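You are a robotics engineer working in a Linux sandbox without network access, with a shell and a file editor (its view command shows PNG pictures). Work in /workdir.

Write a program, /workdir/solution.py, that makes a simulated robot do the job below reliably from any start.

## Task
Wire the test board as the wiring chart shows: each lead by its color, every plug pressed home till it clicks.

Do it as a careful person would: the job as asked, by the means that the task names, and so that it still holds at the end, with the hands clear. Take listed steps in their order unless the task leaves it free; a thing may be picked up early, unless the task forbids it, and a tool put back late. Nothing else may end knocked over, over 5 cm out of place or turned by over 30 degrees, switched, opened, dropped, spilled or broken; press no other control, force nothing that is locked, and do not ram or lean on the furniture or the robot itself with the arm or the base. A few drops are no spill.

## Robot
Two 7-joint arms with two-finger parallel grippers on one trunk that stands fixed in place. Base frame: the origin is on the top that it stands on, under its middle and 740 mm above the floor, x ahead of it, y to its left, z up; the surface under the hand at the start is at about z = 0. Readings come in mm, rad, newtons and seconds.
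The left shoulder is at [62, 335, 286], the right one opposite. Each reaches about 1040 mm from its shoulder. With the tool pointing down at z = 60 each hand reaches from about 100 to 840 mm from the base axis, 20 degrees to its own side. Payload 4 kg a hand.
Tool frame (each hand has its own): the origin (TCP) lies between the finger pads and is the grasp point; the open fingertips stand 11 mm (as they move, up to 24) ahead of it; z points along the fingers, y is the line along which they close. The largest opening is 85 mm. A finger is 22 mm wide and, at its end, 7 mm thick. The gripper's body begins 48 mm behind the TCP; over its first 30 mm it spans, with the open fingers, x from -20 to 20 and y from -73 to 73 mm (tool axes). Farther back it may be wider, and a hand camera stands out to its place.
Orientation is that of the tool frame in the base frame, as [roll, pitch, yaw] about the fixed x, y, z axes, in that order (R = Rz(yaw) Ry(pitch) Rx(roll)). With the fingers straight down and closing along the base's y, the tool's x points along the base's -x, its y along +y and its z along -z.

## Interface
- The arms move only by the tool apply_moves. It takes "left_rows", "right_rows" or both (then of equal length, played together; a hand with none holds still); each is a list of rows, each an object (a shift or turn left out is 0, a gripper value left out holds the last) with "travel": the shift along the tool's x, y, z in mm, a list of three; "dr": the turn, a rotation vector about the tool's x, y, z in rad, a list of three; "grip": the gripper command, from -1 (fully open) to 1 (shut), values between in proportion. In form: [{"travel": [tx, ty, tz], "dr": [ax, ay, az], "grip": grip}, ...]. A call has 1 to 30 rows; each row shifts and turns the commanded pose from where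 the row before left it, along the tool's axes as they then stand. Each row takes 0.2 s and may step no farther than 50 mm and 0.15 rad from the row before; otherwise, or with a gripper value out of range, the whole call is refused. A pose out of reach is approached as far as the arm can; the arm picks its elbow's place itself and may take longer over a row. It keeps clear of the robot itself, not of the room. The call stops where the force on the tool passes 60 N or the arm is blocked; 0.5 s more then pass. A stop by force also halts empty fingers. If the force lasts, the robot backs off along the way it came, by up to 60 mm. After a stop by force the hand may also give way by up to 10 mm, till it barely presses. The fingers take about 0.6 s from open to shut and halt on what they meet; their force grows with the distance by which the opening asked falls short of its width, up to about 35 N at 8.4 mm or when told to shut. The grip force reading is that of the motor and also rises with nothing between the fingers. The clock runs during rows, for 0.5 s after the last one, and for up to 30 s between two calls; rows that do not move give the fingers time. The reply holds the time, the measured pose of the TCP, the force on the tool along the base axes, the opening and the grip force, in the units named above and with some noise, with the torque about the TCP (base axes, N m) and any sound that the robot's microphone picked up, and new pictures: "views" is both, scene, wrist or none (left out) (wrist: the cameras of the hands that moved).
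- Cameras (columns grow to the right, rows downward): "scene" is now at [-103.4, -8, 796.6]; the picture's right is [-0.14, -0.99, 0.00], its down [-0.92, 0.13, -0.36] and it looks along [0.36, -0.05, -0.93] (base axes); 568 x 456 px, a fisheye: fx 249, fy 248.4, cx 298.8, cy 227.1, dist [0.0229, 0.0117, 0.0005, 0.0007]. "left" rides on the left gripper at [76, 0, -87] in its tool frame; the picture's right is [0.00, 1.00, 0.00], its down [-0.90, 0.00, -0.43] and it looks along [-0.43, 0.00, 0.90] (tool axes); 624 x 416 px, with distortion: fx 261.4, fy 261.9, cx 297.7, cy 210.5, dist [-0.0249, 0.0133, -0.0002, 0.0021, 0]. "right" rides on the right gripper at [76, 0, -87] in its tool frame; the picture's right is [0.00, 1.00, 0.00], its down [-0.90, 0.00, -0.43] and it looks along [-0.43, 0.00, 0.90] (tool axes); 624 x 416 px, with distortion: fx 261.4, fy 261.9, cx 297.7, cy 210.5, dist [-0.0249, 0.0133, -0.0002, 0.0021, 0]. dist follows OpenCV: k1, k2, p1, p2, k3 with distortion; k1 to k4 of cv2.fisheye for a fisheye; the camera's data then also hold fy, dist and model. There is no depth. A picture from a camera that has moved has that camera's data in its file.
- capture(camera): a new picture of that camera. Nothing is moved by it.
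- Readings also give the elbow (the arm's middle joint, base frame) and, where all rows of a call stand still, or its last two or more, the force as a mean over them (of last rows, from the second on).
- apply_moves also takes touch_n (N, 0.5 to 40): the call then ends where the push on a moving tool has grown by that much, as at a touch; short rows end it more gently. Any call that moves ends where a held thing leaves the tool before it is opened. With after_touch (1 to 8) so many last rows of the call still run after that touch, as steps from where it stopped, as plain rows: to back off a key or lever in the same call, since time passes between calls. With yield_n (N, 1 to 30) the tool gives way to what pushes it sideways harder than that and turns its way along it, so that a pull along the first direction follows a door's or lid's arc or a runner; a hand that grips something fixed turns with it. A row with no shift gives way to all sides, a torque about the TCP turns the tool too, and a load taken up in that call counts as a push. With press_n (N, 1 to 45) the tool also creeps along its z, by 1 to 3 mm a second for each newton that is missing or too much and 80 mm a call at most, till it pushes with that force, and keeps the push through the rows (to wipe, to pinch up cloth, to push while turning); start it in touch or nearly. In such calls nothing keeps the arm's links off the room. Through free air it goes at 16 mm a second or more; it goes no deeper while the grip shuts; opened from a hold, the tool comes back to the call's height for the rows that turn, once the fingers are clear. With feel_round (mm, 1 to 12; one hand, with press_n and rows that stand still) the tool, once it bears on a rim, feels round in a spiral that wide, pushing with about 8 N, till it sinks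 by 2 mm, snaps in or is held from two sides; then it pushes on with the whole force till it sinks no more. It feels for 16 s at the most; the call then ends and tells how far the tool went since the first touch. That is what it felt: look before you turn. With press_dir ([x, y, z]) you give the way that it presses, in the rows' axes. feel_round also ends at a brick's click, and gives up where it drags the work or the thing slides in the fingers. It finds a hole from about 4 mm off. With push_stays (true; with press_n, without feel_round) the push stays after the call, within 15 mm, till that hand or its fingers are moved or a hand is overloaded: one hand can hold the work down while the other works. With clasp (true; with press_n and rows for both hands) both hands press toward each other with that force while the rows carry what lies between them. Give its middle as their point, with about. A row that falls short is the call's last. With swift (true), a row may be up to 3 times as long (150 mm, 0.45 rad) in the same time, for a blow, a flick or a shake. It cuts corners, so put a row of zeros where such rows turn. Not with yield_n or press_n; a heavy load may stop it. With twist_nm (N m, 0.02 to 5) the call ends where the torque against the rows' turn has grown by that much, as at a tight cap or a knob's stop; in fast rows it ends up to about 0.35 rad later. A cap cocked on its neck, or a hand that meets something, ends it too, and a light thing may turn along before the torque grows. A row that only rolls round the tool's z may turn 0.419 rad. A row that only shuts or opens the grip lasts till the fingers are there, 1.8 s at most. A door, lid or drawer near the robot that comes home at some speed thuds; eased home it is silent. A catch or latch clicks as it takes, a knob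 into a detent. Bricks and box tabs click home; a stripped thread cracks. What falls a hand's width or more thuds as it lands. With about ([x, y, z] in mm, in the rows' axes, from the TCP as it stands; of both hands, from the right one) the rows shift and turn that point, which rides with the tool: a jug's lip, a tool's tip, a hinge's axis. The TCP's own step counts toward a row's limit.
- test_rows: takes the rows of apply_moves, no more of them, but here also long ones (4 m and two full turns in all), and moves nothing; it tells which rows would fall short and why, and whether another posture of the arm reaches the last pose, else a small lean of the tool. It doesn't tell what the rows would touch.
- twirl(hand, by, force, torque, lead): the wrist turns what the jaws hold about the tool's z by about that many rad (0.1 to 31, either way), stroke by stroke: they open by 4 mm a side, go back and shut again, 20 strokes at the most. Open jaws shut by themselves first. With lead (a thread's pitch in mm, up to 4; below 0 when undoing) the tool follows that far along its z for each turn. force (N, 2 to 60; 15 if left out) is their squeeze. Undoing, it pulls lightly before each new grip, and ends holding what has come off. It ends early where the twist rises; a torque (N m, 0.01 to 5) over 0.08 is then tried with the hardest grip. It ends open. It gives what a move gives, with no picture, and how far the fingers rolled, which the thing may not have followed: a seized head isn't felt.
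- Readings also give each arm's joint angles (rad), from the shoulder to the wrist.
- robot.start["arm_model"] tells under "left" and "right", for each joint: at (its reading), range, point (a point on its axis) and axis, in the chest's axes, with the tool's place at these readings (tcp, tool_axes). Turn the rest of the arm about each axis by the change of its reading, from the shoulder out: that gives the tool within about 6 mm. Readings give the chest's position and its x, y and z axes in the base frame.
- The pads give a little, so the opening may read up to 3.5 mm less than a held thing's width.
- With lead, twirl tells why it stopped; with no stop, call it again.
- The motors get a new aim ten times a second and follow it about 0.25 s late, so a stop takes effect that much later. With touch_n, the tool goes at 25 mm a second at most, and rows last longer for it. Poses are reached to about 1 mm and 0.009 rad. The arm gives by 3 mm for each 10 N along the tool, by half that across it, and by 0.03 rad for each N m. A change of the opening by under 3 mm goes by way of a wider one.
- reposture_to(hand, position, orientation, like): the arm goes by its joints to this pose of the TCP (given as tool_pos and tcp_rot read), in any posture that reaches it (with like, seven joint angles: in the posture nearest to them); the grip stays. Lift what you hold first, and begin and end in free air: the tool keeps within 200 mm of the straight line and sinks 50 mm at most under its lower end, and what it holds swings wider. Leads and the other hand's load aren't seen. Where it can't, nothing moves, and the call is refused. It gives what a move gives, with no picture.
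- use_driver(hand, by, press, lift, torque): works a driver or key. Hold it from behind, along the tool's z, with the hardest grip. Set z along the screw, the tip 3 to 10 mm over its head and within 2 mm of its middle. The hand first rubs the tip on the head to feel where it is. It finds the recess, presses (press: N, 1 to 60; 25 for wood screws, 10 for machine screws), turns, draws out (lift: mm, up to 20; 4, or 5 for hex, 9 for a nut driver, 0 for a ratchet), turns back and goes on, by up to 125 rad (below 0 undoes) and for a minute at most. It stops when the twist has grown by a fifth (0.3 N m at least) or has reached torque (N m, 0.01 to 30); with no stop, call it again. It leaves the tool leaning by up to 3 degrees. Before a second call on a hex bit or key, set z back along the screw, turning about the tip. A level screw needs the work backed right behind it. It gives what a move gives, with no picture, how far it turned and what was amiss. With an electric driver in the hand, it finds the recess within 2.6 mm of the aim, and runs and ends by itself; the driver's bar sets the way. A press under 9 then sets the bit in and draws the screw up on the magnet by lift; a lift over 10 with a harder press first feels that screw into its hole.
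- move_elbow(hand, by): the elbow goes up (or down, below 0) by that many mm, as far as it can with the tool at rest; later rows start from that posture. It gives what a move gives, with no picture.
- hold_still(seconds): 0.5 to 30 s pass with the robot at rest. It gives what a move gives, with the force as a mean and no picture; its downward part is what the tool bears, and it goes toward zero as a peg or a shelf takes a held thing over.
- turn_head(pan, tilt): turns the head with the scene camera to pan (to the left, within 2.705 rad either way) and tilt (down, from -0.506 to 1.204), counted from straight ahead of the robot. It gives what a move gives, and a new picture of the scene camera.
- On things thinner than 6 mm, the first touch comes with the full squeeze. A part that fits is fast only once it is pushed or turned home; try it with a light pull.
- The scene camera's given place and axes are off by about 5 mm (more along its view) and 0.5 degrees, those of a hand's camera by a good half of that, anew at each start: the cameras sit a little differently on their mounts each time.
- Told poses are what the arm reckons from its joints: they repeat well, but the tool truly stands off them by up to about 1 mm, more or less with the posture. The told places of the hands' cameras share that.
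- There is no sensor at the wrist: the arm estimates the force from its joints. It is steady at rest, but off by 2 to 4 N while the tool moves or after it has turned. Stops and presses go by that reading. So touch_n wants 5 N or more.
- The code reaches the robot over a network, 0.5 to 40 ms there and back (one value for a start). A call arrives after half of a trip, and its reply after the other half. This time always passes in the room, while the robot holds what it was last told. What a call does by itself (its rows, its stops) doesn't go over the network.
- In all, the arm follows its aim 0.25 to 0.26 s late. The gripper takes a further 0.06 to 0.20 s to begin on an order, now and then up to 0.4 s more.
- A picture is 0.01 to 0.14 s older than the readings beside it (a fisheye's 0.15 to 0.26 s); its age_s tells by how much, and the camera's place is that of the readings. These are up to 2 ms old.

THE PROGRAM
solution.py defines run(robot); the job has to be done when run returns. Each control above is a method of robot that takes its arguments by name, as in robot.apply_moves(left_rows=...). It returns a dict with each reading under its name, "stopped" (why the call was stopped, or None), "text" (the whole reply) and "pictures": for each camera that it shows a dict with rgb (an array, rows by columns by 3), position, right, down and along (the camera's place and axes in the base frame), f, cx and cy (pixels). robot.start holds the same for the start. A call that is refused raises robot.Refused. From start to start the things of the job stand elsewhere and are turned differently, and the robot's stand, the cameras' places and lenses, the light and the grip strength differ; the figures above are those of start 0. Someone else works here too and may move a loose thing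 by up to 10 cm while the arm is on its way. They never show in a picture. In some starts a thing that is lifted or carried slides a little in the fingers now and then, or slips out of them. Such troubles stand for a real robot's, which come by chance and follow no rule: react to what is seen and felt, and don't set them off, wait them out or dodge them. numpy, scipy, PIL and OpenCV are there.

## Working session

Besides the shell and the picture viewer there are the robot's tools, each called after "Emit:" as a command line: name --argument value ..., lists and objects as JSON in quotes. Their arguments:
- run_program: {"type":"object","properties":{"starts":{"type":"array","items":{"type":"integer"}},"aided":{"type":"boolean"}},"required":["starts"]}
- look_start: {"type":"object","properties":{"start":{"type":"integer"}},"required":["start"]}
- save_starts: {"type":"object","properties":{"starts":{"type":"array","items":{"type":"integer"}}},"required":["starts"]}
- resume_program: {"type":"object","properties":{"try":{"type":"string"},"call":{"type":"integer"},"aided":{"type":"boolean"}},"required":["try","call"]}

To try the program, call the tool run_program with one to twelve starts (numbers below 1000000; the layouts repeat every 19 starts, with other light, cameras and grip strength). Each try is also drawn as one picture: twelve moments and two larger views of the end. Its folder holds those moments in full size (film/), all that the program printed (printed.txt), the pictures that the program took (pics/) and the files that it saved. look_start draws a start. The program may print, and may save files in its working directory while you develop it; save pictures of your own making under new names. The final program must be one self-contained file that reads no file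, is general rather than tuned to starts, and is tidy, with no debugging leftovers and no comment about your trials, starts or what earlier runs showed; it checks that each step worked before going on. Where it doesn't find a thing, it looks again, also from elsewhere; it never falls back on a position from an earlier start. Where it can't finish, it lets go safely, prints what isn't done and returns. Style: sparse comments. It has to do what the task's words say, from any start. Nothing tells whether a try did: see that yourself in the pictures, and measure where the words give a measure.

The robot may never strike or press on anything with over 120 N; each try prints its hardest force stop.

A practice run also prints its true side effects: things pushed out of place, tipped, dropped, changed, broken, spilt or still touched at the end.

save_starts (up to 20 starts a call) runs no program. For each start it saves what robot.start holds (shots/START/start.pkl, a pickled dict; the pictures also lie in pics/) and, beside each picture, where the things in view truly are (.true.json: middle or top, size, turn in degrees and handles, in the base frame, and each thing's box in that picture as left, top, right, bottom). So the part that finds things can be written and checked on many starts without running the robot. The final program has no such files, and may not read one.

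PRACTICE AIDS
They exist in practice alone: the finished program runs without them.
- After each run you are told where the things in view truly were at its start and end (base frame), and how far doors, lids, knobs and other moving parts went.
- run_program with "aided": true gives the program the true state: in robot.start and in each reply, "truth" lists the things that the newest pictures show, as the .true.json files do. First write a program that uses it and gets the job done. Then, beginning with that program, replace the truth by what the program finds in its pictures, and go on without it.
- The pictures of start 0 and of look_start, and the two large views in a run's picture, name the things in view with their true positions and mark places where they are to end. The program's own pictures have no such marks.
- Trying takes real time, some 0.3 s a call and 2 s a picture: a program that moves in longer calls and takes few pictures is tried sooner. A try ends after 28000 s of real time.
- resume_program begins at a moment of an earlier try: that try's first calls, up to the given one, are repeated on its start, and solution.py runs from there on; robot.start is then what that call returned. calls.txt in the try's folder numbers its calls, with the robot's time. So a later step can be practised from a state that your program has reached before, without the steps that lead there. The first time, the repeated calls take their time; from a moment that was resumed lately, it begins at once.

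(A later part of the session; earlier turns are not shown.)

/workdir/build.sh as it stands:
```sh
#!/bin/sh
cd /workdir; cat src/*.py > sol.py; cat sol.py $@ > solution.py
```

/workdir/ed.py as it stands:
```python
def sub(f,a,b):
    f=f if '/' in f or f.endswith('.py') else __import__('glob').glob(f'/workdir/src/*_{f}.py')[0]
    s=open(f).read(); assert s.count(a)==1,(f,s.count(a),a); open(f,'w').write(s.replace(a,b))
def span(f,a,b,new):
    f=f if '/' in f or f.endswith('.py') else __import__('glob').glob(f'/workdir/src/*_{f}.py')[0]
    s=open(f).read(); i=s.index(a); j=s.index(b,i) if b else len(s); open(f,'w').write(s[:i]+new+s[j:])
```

```bash
cd /workdir
for s in 3 8; do echo "== $s"; cut -c1-150 runs/012_start$s/printed.txt | grep -v '^ *$' | grep -E -B9 -A4 '!!' | grep -v '^    \['; grep -E 'lead:|SEATED' runs/012_start$s/printed.txt | tr '\n' ';'; done
```

```text
== 3
[712 #363]  hover 0.99 [229.1 172.9  10.3] h-4 [-0.1  0.   1. ] ([228.0, 173.0, 11.0], -53.0, 79)
[717 #367]  held gap 14.1 [-4.1  0.  22.4] 52.0 tilt 85 true [-3.5 -0.  22.1] 78 173.0
[731 #372]  station [-89.3  42.   66.8] -180
[747 #386]  held gap 14.1 [-6.5  0.  21.2] 8.0 tilt 0 true [-7.3 -0.5 21.2] 9 90.0
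[750 #388]   push [-0.  -0.9 10.8] [ 2.1 -0.7  1.6] None stopped in row 8 (left hand): the force on the tool changed 
[753 #389]   push [ 0.7 -1.7 -0.2] [1.3 0.2 0.5] snap stopped in row 5 (left hand): it sank and bears again, or is
[754 #390]   push [ 0.6 -1.8 -0.2] [-1.6  2.4 17.5] None 
[758 #392] SEATED ('PORT 2', 'yellow')
!! [765 #394] reposture_to None pop, thud []
[783 #401] inspect green ['0.92 [ 214.7 -179.8    6.5] h17 [-0. -0.  1.]', '0.91 [ 210.6 -129.    10.9] h-0 [-0.1 -0.   1. ]']
[783 #401]  plans right RIGHT MOTOR ['2.2 b0.0 (38, 1, 1.3, True) 32', '1.8 b0.0 (46, 1, 1.3, True) 32']
[791 #405]  hover 1.00 [ 209.4 -129.     7.2] h1 [ 0.  -0.1  1. ] ([206.0, -130.0, 7.0], 0.0, 90)
[796 #409]  held gap 16.0 [-5.4  0.  21.8] 44.0 tilt 90 true [-2.8  0.  24.2] 90 -89.0
[172 #82] SEATED ('INTAKE MOTOR', 'blue');[232 #117] SEATED ('PORT 5', 'blue');[321 #159] SEATED ('BUMP SWITCH', 'white');[431 #212] SEATED ('PORT 8', 'white');[499 #250] SEATED ('POWER', 'red');[621 #308] SEATED ('BATTERY', 'red');[696 #351] SEATED ('LEFT MOTOR', 'yellow');[758 #392] SEATED ('PORT 2', 'yellow');[833 #433] SEATED ('RIGHT MOTOR', 'green');[894 #473] SEATED ('PORT 3', 'green');== 8
[396 #202]  hover 0.99 [ 268.1 -254.9    7.4] h67 [-0.  -0.1  1. ] ([267.0, -255.0, 7.0], 68.0, 88)
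[401 #206]  held gap 16.1 [-5.4  0.  21.8] 44.0 tilt 90 true [-4.  -0.5 21.7] 88 -22.0
[408 #209]  station [ 17.3 -42.   68.4] 0
[424 #223]  held gap 16.1 [-7.4  0.  20.6] 8.0 tilt 0 true [-6.6  0.4 20.8] 4 -90.0
[428 #225]   push [0.7 0.9 3.1] [ 0.7  1.1 -1.2] None stopped in row 11 (right hand): the force on the tool change
[436 #226]   push [ 0.7  0.9 -1.7] [-0.8  0.1  0. ] snap stopped in row 5 (right hand): it sank and bears again, or i
[437 #227]   push [ 0.8  0.9 -1.7] [-3.7 -5.4 18.1] None 
[440 #229] SEATED ('PORT 8', 'white')
!! [444 #231] reposture_to None pop []
[450 #234] inspect red ['0.97 [ 337.5 -262.6    7.5] h12 [ 0.  -0.1  1. ]', '0.94 [ 339.7 -300.7    7.1] h4 [0. 0. 1.]']
[450 #234]  plans right POWER ['8.5 b6.0 (46, 1, 1.3, True) 32', '7.2 b1.7 (38, 1, 5, True) 22']
[463 #238]  hover 1.00 [ 340.1 -300.4    7.7] h3 [0.1 0.  1. ] ([339.0, -299.0, 7.0], 4.0, 90)
[468 #242]  held gap 16.1 [-6.3  0.  25.3] 52.0 tilt 90 true [-5.2 -0.2 26.5] 90 -87.0
[182 #87] SEATED ('INTAKE MOTOR', 'blue');[310 #153] SEATED ('PORT 5', 'blue');[378 #191] SEATED ('BUMP SWITCH', 'white');[440 #229] SEATED ('PORT 8', 'white');[503 #265] SEATED ('POWER', 'red');red lead: another lead lies in the way of the red plug;[576 #308] SEATED ('BATTERY', 'red');[644 #346] SEATED ('LEFT MOTOR', 'yellow');[710 #385] SEATED ('PORT 2', 'yellow');[772 #422] SEATED ('RIGHT MOTOR', 'green');[831 #460] SEATED ('PORT 3', 'green');
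```

View /workdir/runs/012_start3/film.png

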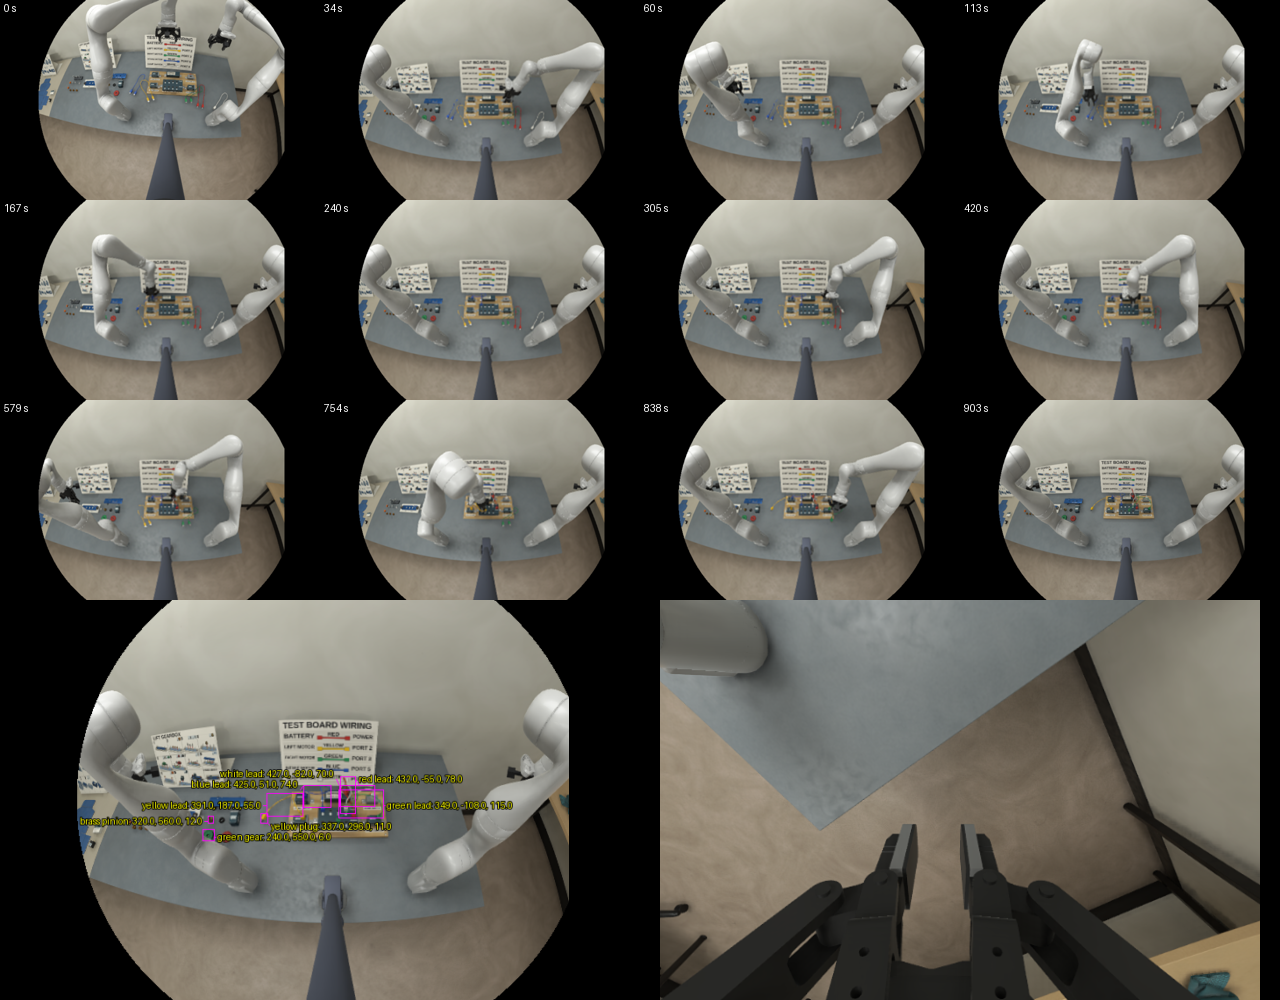

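```bash
cd /workdir && ls && wc -l src/*.py dbg.py && cat build.sh && cat dbg.py && cat ed.py
```

```text
ba.pkl
ba.py
base0.py
boards.pkl
build.sh
cal.pkl
collect.py
data.py
dbg.py
ed.py
feas.py
model0.py
mont.py
pics
runs
shots
sol.py
solution.py
src
start0
sv.py
t1.py
t_cal.py
t_ch.py
t_col.py
t_map.py
t_mat.py
t_ortho.py
t_plan.py
t_plug.py
t_shape.py
tr.py
v
vis0.py
  108 src/a_head.py
  183 src/b_kin.py
  104 src/c_cam.py
  111 src/d_board.py
  103 src/d_chart.py
  130 src/d_plug.py
  239 src/e_arm.py
  135 src/f_plan.py
  265 src/g_job.py
   54 dbg.py
 1432 total
#!/bin/sh
cd /workdir; cat src/*.py > sol.py; cat sol.py $@ > solution.py


import pickle,time,traceback
np.set_printoptions(precision=1,suppress=True,linewidth=200)
LOG=[]
def _truth(job,colour,near):
    c=[t for t in job.link.readings.get('truth',[]) if t['name']==colour+' plug']
    return min(c,key=lambda t:norm(near-t['centre'])) if c else None
def debug(what,job,*a):
    T=f"[{job.link.readings['clock']:.0f} #{NCALL[0]}]"
    def tag(**k): LOG[-1].update(tag=what,seated=dict(job.room.seated),**k)
    if what=='survey':
        print(T,job.wiring,[(x.board.p,x.mount) for x in job.arms]); print({c:np.round(v).tolist() for c,v in job.sightings.items()})
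        tag(cal={x.hand:(x.board.p,x.board.R,x.mount) for x in job.arms},chart=(job.room.chart.p,job.room.chart.R),tall=job.room.tall,low=job.room.low)
    elif what=='inspect':
        arm,colour,plugs=a; tag(colour=colour,plugs=[(s,p.p,p.R) for s,p in plugs])
        print(T,'inspect',colour,[f'{s:.2f} {p.p} h{heading(-p.R[:,0]):.0f} {p.R[2]}' for s,p in plugs])
    elif what=='plans':
        arm,name,plans=a; print(T,' plans',arm.hand,name,[f'{p[0]:.1f} b{p[1]:.1f} {p[2]} {p[3]}' for p,_ in plans])
    elif what=='hover':
        arm,colour,p,s=a; t=_truth(job,colour,p.p); tag(colour=colour,plugs=[(s,p.p,p.R)])
        print(T,f' hover {s:.2f} {p.p} h{heading(-p.R[:,0]):.0f} {p.R[2]}',t and (t['centre'],t['yaw']+90,t['tilt']))
    elif what=='held':
        arm=a[0]; h=arm.hold
        if len(a)==1: arm.look()
        t=_truth(job,h.colour,arm.pose.p); P=arm.pose@h.pose
        tag(hold=(h.colour,h.middle,h.slant,h.pivot,h.wide))
        print(T,f' held gap {arm.gap:.1f} {h.middle} {h.slant:.1f} tilt {np.degrees(np.arccos(-P.R[2,0])):.0f}',*a[1:],'true' if t else '',*((arm.pose.local(t['centre']),t['tilt'],t['yaw']) if t else ()))
    elif what=='station':
        arm,poses=a; print(T,' station',arm.board.local(poses[2].p),round(heading(-poses[2].R[:,0])))
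    elif what=='pivot':
        arm,r=a; print('   ',arm.reading('wrist_force'),arm.reading('grip_force'),end='')
    elif what=='push':
        arm,home,r=a; print(T,'  push',arm.pose(arm.hold.tip)-home(arm.hold.tip),arm.reading('wrist_force'),r.get('heard'),(r['stopped'] or '')[:60])
    elif what=='seated':
        a[0].look(); tag(); print(T,'SEATED',list(job.room.seated.items())[-1])
    elif what=='end':
        job.overview(); tag(); print(T,'END',len(job.room.seated),'cpu',round(time.process_time()),job.link.sounds.split())
    else: print(T,what,*a)
NCALL=[0]
_call=Link.call
def call(self,c,**a):
    r=_call(self,c,**a); NCALL[0]+=1
    if r.get('pictures'): LOG.append(dict(r,tag='',n=NCALL[0]))
    if (r['stopped'] and not {'touch_n','press_n'}&set(a)) or 'leant' in r['text'] or 'out of reach' in r['text'] or r.get('heard') not in (None,'snap'):
        print(f"!! [{r['clock']:.0f} #{NCALL[0]}]",c,r['stopped'],r.get('heard'),[l[:200] for l in r['text'].split('\n') if 'leant' in l or 'reach' in l])
    return r
Link.call=call
_run=run
def run(robot):
    try: _run(robot)
    except Exception: traceback.print_exc(file=__import__('sys').stdout)
    pickle.dump((dict(robot.start),LOG),open('log.pkl','wb'))
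    print(' '*2000)
def sub(f,a,b):
    f=f if '/' in f or f.endswith('.py') else __import__('glob').glob(f'/workdir/src/*_{f}.py')[0]
    s=open(f).read(); assert s.count(a)==1,(f,s.count(a),a); open(f,'w').write(s.replace(a,b))
def span(f,a,b,new):
    f=f if '/' in f or f.endswith('.py') else __import__('glob').glob(f'/workdir/src/*_{f}.py')[0]
    s=open(f).read(); i=s.index(a); j=s.index(b,i) if b else len(s); open(f,'w').write(s[:i]+new+s[j:])
```

```bash
cd /workdir && cat src/a_head.py src/b_kin.py src/e_arm.py
```

```text
"""Wires the test board as its chart shows. Lengths are in mm, angles in degrees unless said otherwise."""
from contextlib import suppress
from itertools import product

import cv2
import numpy as np
from PIL import Image, ImageDraw, ImageFont
from scipy import ndimage
from scipy.optimize import least_squares, linear_sum_assignment
from scipy.spatial import cKDTree
from scipy.spatial.transform import Rotation

X, Y, Z = np.eye(3)
DOWN = np.diag([-1.0, 1.0, -1.0])
SIDE = {"left": 1, "right": -1}

# The board's parts, from its middle: x away from the robot, y to the left, z above the table.
BOARD_SIZE = np.array([220.0, 410.0, 12.0])
SOCKETS = {
    "PORT 1": (-58, 60, 42), "PORT 2": (-58, 29, 42), "PORT 3": (-58, -2, 42), "PORT 4": (-58, -33, 42),
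    "PORT 5": (-5, 60, 42), "PORT 6": (-5, 29, 42), "PORT 7": (-5, -2, 42), "PORT 8": (-5, -33, 42),
    "POWER": (-36, -64, 42), "BATTERY": (72, -38, 44), "BUMP SWITCH": (60, -150, 38),
    "LEFT MOTOR": (-45, 137, 45), "RIGHT MOTOR": (-45, -163, 45), "INTAKE MOTOR": (60, 137, 45),
}
PORTS, DEVICES = list(SOCKETS)[:9], list(SOCKETS)[9:]
ROUND_SOCKETS = ("POWER", "BATTERY")
SOCKET_MOUTH = np.array([9.2, 13.2])
LABELS, LABEL_SIZE = [(x, y) for x in (-81, 24) for y in (-150, 150)], np.array([15.0, 78.0])
HOUSINGS = [  # middle, size, height of the top; the last one is the bump switch with its button
    ((-36, 0), (94, 158), 42), ((72, 0), (44, 110), 44), ((-45, 149), (36, 60), 45),
    ((-45, -151), (36, 60), 45), ((60, 149), (36, 60), 45), ((66, -150), (48, 50), 38),
]

# The chart, from the middle of its lower edge: y to the left, z up its face.
CHART_SIZE, CHART_LEAN, CHART_FOOT = np.array([420.0, 300.0]), 30, 195
CHART_ROWS = 226.0 - 49 * np.arange(5)
CHART_ICON = (38, -80)
COLOURS = ("red", "yellow", "green", "blue", "white")

# A plug's frame: the origin in the middle of its body, x toward its tip, y across its width.
BODY = np.array([12.0, 8.0, 7.0])
BLADE = np.array([6.0, 6.0, 4.0])
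PIN = np.array([4.5, 2.5, 2.5])
ROUND_LEAD = "red"

GRASP_HOVER, SOCKET_HOVER = 55.0, 90.0


def turn(axis, degrees):
    return Rotation.from_rotvec(np.multiply.outer(np.radians(degrees), axis)).as_matrix()


def rotvec(matrix):
    return Rotation.from_matrix(matrix).as_rotvec()


def spin(vector):
    return Rotation.from_rotvec(vector).as_matrix()


def norm(v):
    return np.linalg.norm(v, axis=-1)


def unit(v):
    return v / np.maximum(norm(v), 1e-9)[..., None]


def heading(v):
    return np.degrees(np.arctan2(v[1], v[0]))


def leaning(yaw, lean):
    """Tool axes with the wrist leaning toward the given heading and the camera on the other side."""
    return turn(Z, yaw) @ turn(Y, lean) @ DOWN


class Pose:
    def __init__(self, p, R=np.eye(3)):
        self.p, self.R = np.array(p, float), np.array(R, float)

    def __call__(self, points):
        return np.asarray(points, float) @ self.R.T + self.p

    def __matmul__(self, other):
        return Pose(self(other.p), self.R @ other.R)

    def local(self, points):
        return (np.asarray(points, float) - self.p) @ self.R

    def inverse(self):
        return Pose(-self.p @ self.R, self.R.T)

    def shifted(self, by):
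        return Pose(self.p + by, self.R)

    def nudged(self, step):
        return self @ Pose(step[:3], spin(step[3:6]))

    def toward(self, other, share):
        return Pose(self.p + share * (other.p - self.p), self.R @ spin(share * rotvec(self.R.T @ other.R)))

    def gap(self, other):
        return norm(other.p - self.p), np.degrees(norm(rotvec(self.R.T @ other.R)))


class Trouble(Exception):
    """A step that didn't work."""


# ---------------------------------------------------------------- arms and obstacles

class Linkage:
    """Kinematics of one arm, for many postures at once. Joint angles are in rad."""

    def __init__(self, start, hand):
        model = start["arm_model"][hand]
        chest = Pose(start["chest position"], np.array(start["chest axes"]).T)
        self.side = SIDE[hand]
        self.low, self.high = np.array(model["range"]).T
        self.points = chest(model["point"] + [model["tcp"]])
        self.axes = unit(np.array(model["axis"]) @ chest.R.T)
        self.tool = Rotation.from_matrix(chest.R @ np.array(model["tool_axes"]).T).as_matrix()
        self.points, self.axes, self.tool = (a[0] for a in self.forward(-np.array([model["at"]])))
        self.shoulder = np.r_[self.points[0, :2], self.points[1, 2]]
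        self.upper, self.fore, self.hand = np.diff(self.points[[1, 3, 5, 7], 2])
        self.signs = np.sign(self.axes[:, 1] + self.axes[:, 2])

    def forward(self, q):
        R = np.broadcast_to(np.eye(3), (len(q), 3, 3))
        points, axes = [np.broadcast_to(self.points[0], (len(q), 3))], []
        for j in range(7):
            axes.append(R @ self.axes[j])
            R = R @ spin(q[:, j, None] * self.axes[j])
            points.append(points[-1] + R @ (self.points[j + 1] - self.points[j]))
        return np.stack(points, 1), np.stack(axes, 1), R @ self.tool

    def pose(self, q):
        points, _, R = self.forward(np.array([q], float))
        return Pose(points[0, 7], R[0])

    def postures(self, pose, swivels):
        """Joint angles for a pose, with the elbow swung outward from the top by each swivel, and which of them exist."""
        reach = pose.p - self.hand * pose.R[:, 2] - self.shoulder
        far, along = norm(reach), unit(reach)
        if not 245 < far < self.upper + self.fore - 8:
            return np.zeros((len(swivels), 7)), np.zeros(len(swivels), bool)
        ahead = (self.upper ** 2 - self.fore ** 2 + far ** 2) / (2 * far)
        out = turn(along, -self.side * np.asarray(swivels, float)) @ unit(Z - along[2] * along)
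        elbow = ahead * along + np.sqrt(self.upper ** 2 - ahead ** 2) * out

        def aim(frame, direction):
            d = np.einsum("nij,ni->nj", frame, np.broadcast_to(direction, elbow.shape))
            a, b = np.arctan2(d[:, 1], d[:, 0]), np.arccos(np.clip(d[:, 2], -1, 1))
            return [a, b], frame @ turn(Z, np.degrees(a)) @ turn(Y, np.degrees(b))

        q, frame = [], np.broadcast_to(np.eye(3), (len(swivels), 3, 3))
        for direction in (unit(elbow), unit(reach - elbow), pose.R[:, 2]):
            pair, frame = aim(frame, direction)
            q += pair
        rest = frame.transpose(0, 2, 1) @ pose.R @ self.tool.T
        q = np.stack(q + [np.arctan2(rest[:, 1, 0], rest[:, 0, 0])], 1) * self.signs
        for _ in range(4):
            points, axes, R = self.forward(q)
            miss = np.c_[(pose.p - points[:, 7]) / 300, rotvec(pose.R @ R.transpose(0, 2, 1))]
            J = np.concatenate([np.cross(axes, points[:, 7:] - points[:, :7]) / 300, axes], 2)
            q = q + (J @ np.linalg.solve(J.transpose(0, 2, 1) @ J + 1e-4 * np.eye(6), miss[..., None]))[..., 0]
        q = (q + np.pi) % (2 * np.pi) - np.pi
        return q, norm(miss) < 0.003

    def slack(self, q):
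        return np.minimum(q - self.low, self.high - q).min(-1)

    def spheres(self, q):
        """Centres along the upper arm, the forearm and the wrist."""
        points = self.forward(q)[0]
        share = np.linspace(0, 1, 7)[1:, None]
        return np.concatenate([points[:, None, a] + share * (points[:, None, b] - points[:, None, a])
                               for a, b in ((1, 3), (3, 5))], 1)


def box_distance(points, pose, half):
    d = np.abs(pose.local(points)) - half
    return norm(np.maximum(d, 0)) + np.minimum(d.max(-1), 0)


def rod_distance(points, a, b):
    a, b = np.asarray(a, float), np.asarray(b, float)
    share = np.clip((points - a) @ (b - a) / ((b - a) @ (b - a)), 0, 1)
    return norm(points - a - share[..., None] * (b - a))


def box_skin(low, high, step):
    grid = np.stack(np.meshgrid(*[np.linspace(a, b, int(np.ceil((b - a) / step)) + 1) for a, b in zip(low, high)]), -1)
    grid = grid.reshape(-1, 3)
    return grid[((grid == low) | (grid == high)).any(1)]


def finger_reach(gap):
    return np.sqrt(57.0 ** 2 - (gap / 2 - 5) ** 2) - 32.7


def hand_boxes(gap):
    """Opposite corners of the fingertips (the first two boxes), the linkage and the housing, in the tool frame."""
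    tip, half = finger_reach(gap), gap / 2
    one = np.array([[[-11, half, tip - 24], [11, half + 8, tip]],
                    [[-11, half, tip - 38], [11, half + 14, tip - 24]],
                    [[-14, half - gap / 8, tip - 62], [14, half + 32, tip - 38]],
                    [[-20, 0, -98], [20, max(66, half + 32), min(tip - 62, -44)]]], float)
    both = np.stack([one, np.sort(one * [1, -1, 1], axis=1)], 1).reshape(-1, 2, 3)
    return np.r_[both, [[[-55, -22, -123], [-30, 22, -81]]]]


def finger_points(gap):
    return np.concatenate([box_skin(*box, 4) for box in hand_boxes(gap)[:2]])


def hand_spheres(gap):
    """The hand behind its fingertips, the cameras and the wrist, as centres and radii in the tool frame."""
    skin = np.concatenate([box_skin(*box, 16) for box in hand_boxes(gap)[2:]])
    balls = [(0, 0, z, 46) for z in range(-130, -290, -26)] + [(0, 0, -309, 64), (82, 0, -99, 24), (55, 0, -113, 8)]
    balls = np.array(balls + [(52, y, z, 28) for y in (-28, 0, 28) for z in (-165, -190)], float)
    return np.r_[skin, balls[:, :3]], np.r_[np.zeros(len(skin)), balls[:, 3]]


def housing_distance(points):
    return np.min([box_distance(points, Pose((*middle, 0)), (size[0] / 2, size[1] / 2, top))
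                   for middle, size, top in HOUSINGS], 0)


def trunk_distance(points):
    return np.min([rod_distance(points, (-5, 0, 100), (-110, 0, 790)) - 26, norm(points - (-110, 0, 810)) - 80,
                   box_distance(points, Pose((-25, 0, 95)), (108, 30, 12)),
                   rod_distance(points, (0, 0, -20), (0, 0, 20)) - 66]
                  + [rod_distance(points, (60, y, 0), (60, y, 286)) - 55 for y in (-330, 330)], 0)


class Room:
    """The obstacles seen so far."""
    TALL, LOW = 265.0, 40.0
    CELL, CORNER, CELLS = 4.0, np.array([-100.0, -900.0]), (250, 450)

    def __init__(self):
        self.board = self.chart = None
        self.wall = np.inf
        self.tall = self.low = np.full(self.CELLS, 1e3)
        self.seated = {}

    @classmethod
    def grid(cls, z=0.0):
        i, j = np.indices(cls.CELLS)
        return np.stack([cls.CORNER[0] + cls.CELL * i, cls.CORNER[1] + cls.CELL * j, np.full(i.shape, z)], -1)

    @classmethod
    def plan_distance(cls, plan, height, points):
        where = np.moveaxis((points[..., :2] - cls.CORNER) / cls.CELL, -1, 0)
        aside, above = ndimage.map_coordinates(plan, where, order=1, mode="nearest"), points[..., 2] - height
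        return np.where((aside > 0) & (above > 0), np.hypot(aside, above), np.maximum(aside, above))

    def clutter_distance(self, points):
        return self.plan_distance(self.low, self.LOW, points)

    def socket(self, name):
        return self.board(SOCKETS[name])

    def board_distance(self, points):
        local = self.board.local(points)
        return np.minimum(housing_distance(local), box_distance(points, self.board, BOARD_SIZE * (0.5, 0.5, 1)))

    def chart_distance(self, points):
        local = self.chart.local(points)
        x, y, z = np.moveaxis(local, -1, 0)
        return np.max([abs(y) - CHART_SIZE[0] / 2, -local @ turn(Y, CHART_LEAN)[:, 0], z - self.TALL, x - CHART_FOOT], 0)

    def distance(self, points):
        """To the nearest thing that stands on the table or behind it."""
        near = [self.wall - points[..., 0]]
        if self.board is None or self.chart is None:
            return np.minimum(near[0], points[..., 2] - self.TALL)
        near += [self.board_distance(points), self.chart_distance(points) - 4, self.plan_distance(self.tall, self.TALL, points)]
        for name in self.seated:
            near.append(box_distance(points, Pose(self.socket(name), self.board.R), (BODY[2], BODY[1], 2 * BODY[0])))
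            near.append(rod_distance(points, self.socket(name), self.socket(name) + 38 * Z) - 3)
        return np.min(near, 0)

    def headroom(self, points):
        """To the space in which leads may lie or arch."""
        over = points[..., 2] - 45
        if self.board is None:
            return over
        return np.minimum(over, box_distance(points, self.board, (*BOARD_SIZE[:2] / 2, 115 if self.seated else 70)))


# ---------------------------------------------------------------- moving

class Link:
    """Passes calls to the robot and keeps its latest readings and all that it has heard."""

    def __init__(self, robot):
        self.robot, self.readings, self.sounds = robot, dict(robot.start), ""

    def call(self, control, **arguments):
        try:
            reply = getattr(self.robot, control)(**arguments)
        except self.robot.Refused as refusal:
            raise Trouble(f"{control} was refused: {refusal}") from None
        self.readings.update(reply)
        self.sounds += f" {reply.get('heard', '')}"
        return reply

    def heard(self, sound):
        return self.sounds.count(sound)


class Arm:
    SWIVELS = np.arange(-60, 76, 7.5)
    WEIGHTS = np.array([1.0, 1.0, 0.6, 0.8, 0.5, 0.6, 0.8])
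    SIGHT = unit(np.array([-0.22, 0.0, 1.0]))

    def __init__(self, link, room, hand):
        self.link, self.room, self.hand, self.side = link, room, hand, SIDE[hand]
        self.linkage = Linkage(link.robot.start, hand)
        self.aim = self.pose
        self.eye = self.pose.local(link.robot.start["pictures"][hand]["position"])
        self.mount = np.zeros(6)
        self.board = self.other = self.hold = None
        self.tether = None

    def reading(self, name):
        return np.array(self.link.readings[f"{self.hand}_{name}"], float)

    @property
    def pose(self):
        return Pose(self.reading("tool_pos"), Rotation.from_euler("xyz", self.reading("tcp_rot")).as_matrix())

    @property
    def q(self):
        return self.reading("joint angles")

    @property
    def gap(self):
        return float(np.clip(self.reading("finger_gap"), 0, 85))

    def rods(self):
        points = self.linkage.forward(self.q[None])[0][0]
        return [(points[1], points[3], 58), (points[3], points[5], 58), (points[5], points[7], 80)]

    def slide(self, goal=None, gap=None, step=30.0, wait=0, **options):
        """Moves in a straight line."""
        start, goal = self.aim, goal or self.aim
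        far, angle = start.gap(goal)
        count = int(np.clip(np.ceil(max(far / step, angle / 6)), 1, 30 - wait))
        stops = [start.toward(goal, k / count) for k in range(count + 1)] + [goal] * wait
        rows = [{"travel": a.local(b.p).tolist(), "dr": rotvec(a.R.T @ b.R).round(7).tolist()} for a, b in zip(stops, stops[1:])]
        if gap is not None:
            rows[0]["grip"] = float(1 - gap / 42.5)
        reply = self.link.call("apply_moves", **{f"{self.hand}_rows": rows}, **options)
        cut_short = reply["stopped"] or "out of reach" in reply["text"] or "press_n" in options
        self.aim = self.pose if cut_short else goal
        return reply

    def reach(self, goal, **options):
        reply = self.slide(goal, **options)
        far, angle = self.pose.gap(goal)
        if far > 6 or angle > 3:
            raise Trouble(f"the {self.hand} hand fell {far:.0f} mm short ({reply['stopped'] or 'out of reach'})")
        return reply

    def look(self, reply=None):
        reply = reply or self.slide(views="wrist")
        view = View(reply["pictures"][self.hand], self.mount)
        for low, high in hand_boxes(self.gap):
            view.hide(self.pose(box_skin(low, high, 200)))
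        for rod in self.other.rods() + [((60, y, 0), (60, y, 286), 54) for y in (-330, 330)]:
            view.hide_rod(*rod)
        return view

    def clearances(self, q):
        """For each posture: how far the hand is from things, the arm from things and the robot, the hand above leads."""
        points, _, R = self.linkage.forward(q)
        centres, radii = hand_spheres(self.gap)
        keep = (radii > 0) | (np.arange(len(radii)) % 5 == 0)
        tips = np.concatenate([box_skin(*box, 200) for box in hand_boxes(self.gap)] + [[(8, 0, 42)]])
        centres, radii = np.r_[centres[keep], tips], np.r_[radii[keep], np.zeros(len(tips))]
        hand = points[:, 7:] + centres @ R.transpose(0, 2, 1)
        return np.stack([(self.room.distance(hand) - radii).min(1),
                         np.minimum(self.limb_clearance(q), (self.robot_distance(hand) - radii).min(1)),
                         (self.room.headroom(hand) - radii).min(1)], 1)

    def robot_distance(self, points):
        return np.min([trunk_distance(points)] + [rod_distance(points, a, b) - r for a, b, r in self.other.rods()], 0)

    def limb_clearance(self, q):
        limbs = self.linkage.spheres(q)[:, 2:]
        return np.minimum(self.room.distance(limbs), self.robot_distance(limbs)).min(1) - 52

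    def postures(self, *poses):
        """Postures for the first pose from which the others are reached in straight lines, and how awkward each is."""
        first, good, slack = None, True, np.inf
        for pose in poses:
            q, exists = self.linkage.postures(pose, self.SWIVELS)
            first = q if first is None else first
            slack = np.minimum(slack, self.linkage.slack(q))
            good = good & exists & (slack > 0.05) & (abs(q - first).max(1) < 1.2) & (q[:, 5] > 0.2) & (q[:, 1] > 0.08)
            if good.any():
                good[good] = self.limb_clearance(q[good]) > 22
            if not good.any():
                break
        strain = ((self.SWIVELS - 12) / 70) ** 2 + 3 * np.maximum(0.25 - slack, 0)
        return first[good], strain[good]

    def hand_clearance(self, pose, gap):
        centres, radii = hand_spheres(gap)
        centres = pose(centres)
        near = np.min([self.room.distance(centres), centres[:, 2], self.robot_distance(centres) - 12], 0)
        return (near - radii).min()

    def effort(self, a, b):
        return norm((np.asarray(a)[..., None, :] - b) * self.WEIGHTS)

    def route(self, goal):
        """Postures to pass through, or None."""
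        start = self.q
        ends = np.array([start, goal])
        needed = np.minimum(self.clearances(ends).min(0) - 3, (25, 20, 0))
        tools = self.linkage.forward(ends)[0][:, 7]
        slack = np.inf if self.tether is None else max(norm(tools - self.tether).max() + 15, 240)

        def free(stops):
            path = np.concatenate([np.linspace(a, b, int(self.effort(a, b)[0] / 0.07) + 3) for a, b in zip(stops, stops[1:])])
            tool = self.linkage.forward(path)[0][:, 7]
            if self.tether is not None and norm(tool - self.tether).max() > slack:
                return False
            return self.linkage.slack(path[1:]).min() > 0 and (self.clearances(path) >= needed).all()

        def like(q, pose):
            options = self.postures(pose)[0]
            return [options[self.effort(q, options).argmin()]] if len(options) else []

        if free([start, goal]):
            return [goal]
        a, b, middle = self.linkage.pose(start), self.linkage.pose(goal), self.linkage.pose(ends.mean(0))
        for rise in (30, 70, 120, 200):
            top = max(a.p[2], b.p[2]) + rise
            between = like(ends.mean(0), Pose((*(a.p + b.p)[:2] / 2, top), middle.R))
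            up, down = like(start, Pose((*a.p[:2], top), a.R)), like(goal, Pose((*b.p[:2], top), b.R))
            for stops in (between, up + down, up + between + down):
                if free([start, *stops, goal]):
                    return [*stops, goal]
        dice = np.random.default_rng(0)
        for spread in np.linspace(0.1, 0.8, 120):
            stop = ends.mean(0) + dice.normal(0, spread, 7)
            if free([start, stop, goal]):
                return [stop, goal]
        return None

    def travel(self, goal, postures=None):
        """Moves through free air, by the joints, to the cheapest of the postures that has a route."""
        options, costs = postures or self.postures(goal)
        problem = "no way is free"
        for k in np.argsort(self.effort(self.q, options) + costs)[:4]:
            try:
                stops = self.route(options[k])
                for stop in stops or []:
                    count = int(self.effort(self.q[:6].tolist() + [stop[6]], stop)[0] / 0.9) + 1
                    for q in np.linspace(self.q, stop, count + 1)[1:]:
                        self.swing(q, goal if np.allclose(q, options[k]) else self.linkage.pose(q))
                if stops:
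                    return
            except Trouble as trouble:
                problem = trouble
        raise Trouble(f"the {self.hand} hand can't get to {goal.p.round()}: {problem}")

    def swing(self, q, pose):
        reply = self.link.call("reposture_to", hand=self.hand, position=pose.p.tolist(), like=q.tolist(),
                               orientation=Rotation.from_matrix(pose.R).as_euler("xyz").tolist())
        arrived = not reply["stopped"] and self.pose.gap(pose)[0] < 8
        self.aim = pose if arrived else self.pose
        if not arrived:
            raise Trouble(reply["stopped"] or "it fell short")

    def viewpoint(self, target, distance, yaw, lean):
        R = leaning(yaw, lean)
        return Pose(target - R @ (distance * self.SIGHT + self.eye), R)

    def look_from(self, wishes):
        """Takes a picture from the best of these poses, each with a cost, that is easy to get to."""
        options = []
        for cost, goal in sorted(wishes, key=lambda wish: wish[0]):
            if len(options) > 2 and cost > min(option[0] for option in options):
                break
            if self.room.headroom(goal(finger_points(self.gap))).min() > 0 and self.hand_clearance(goal, self.gap) > 20:
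                postures = self.postures(goal)
                if len(postures[0]):
                    options.append((cost + 0.6 * (self.effort(self.q, postures[0]) + postures[1]).min(), goal, postures))
        for _, goal, postures in sorted(options, key=lambda option: option[0])[:3]:
            with suppress(Trouble):
                self.travel(goal, postures)
                return self.look()
        raise Trouble(f"the {self.hand} camera can't get a view")

    def look_along(self, target, distance, yaw, lean):
        return self.look_from([(farther / 40 + abs(swing) / 25 + abs(tip) / 12,
                                self.viewpoint(np.asarray(target, float), distance + farther, yaw + swing, lean + tip))
                               for farther in (0, 50, 120) for swing in range(-160, 181, 20) for tip in (0, 12, -12, 24)])

    def look_at(self, target, distance, earlier=()):
        """Looks down at a point, from another direction than the earlier views did."""
        wishes = []
        for farther, yaw, lean in product((0, 50, 120), range(0, 360, 20), (-12, 12, 36)):
            goal = self.viewpoint(target, distance + farther, yaw, lean)
            back = unit(goal(self.eye) - target)
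            sameness = max([0] + [1 - norm(back - unit(view.pose.p - target)) / 0.6 for view in earlier])
            sight = target + np.outer(np.arange(20, distance, 12), back)
            hidden = np.minimum(self.room.distance(sight), trunk_distance(sight)).min() < 12
            wishes.append((farther / 60 + 4 * sameness + 3 * hidden, goal))
        return self.look_from(wishes)

    def rise(self, height):
        """Goes straight up, as far as there is room."""
        for z in np.arange(height, self.aim.p[2] + 5, -15):
            goal = Pose((*self.aim.p[:2], z), self.aim.R)
            if len(self.postures(goal)[0]) and self.hand_clearance(goal, self.gap) > 0:
                self.slide(goal, step=18)
                return

    def park(self):
        goal = Pose((220, 610 * self.side, 320), leaning(125 * self.side, 0))
        if self.pose.gap(goal)[0] > 10:
            self.travel(goal)
```

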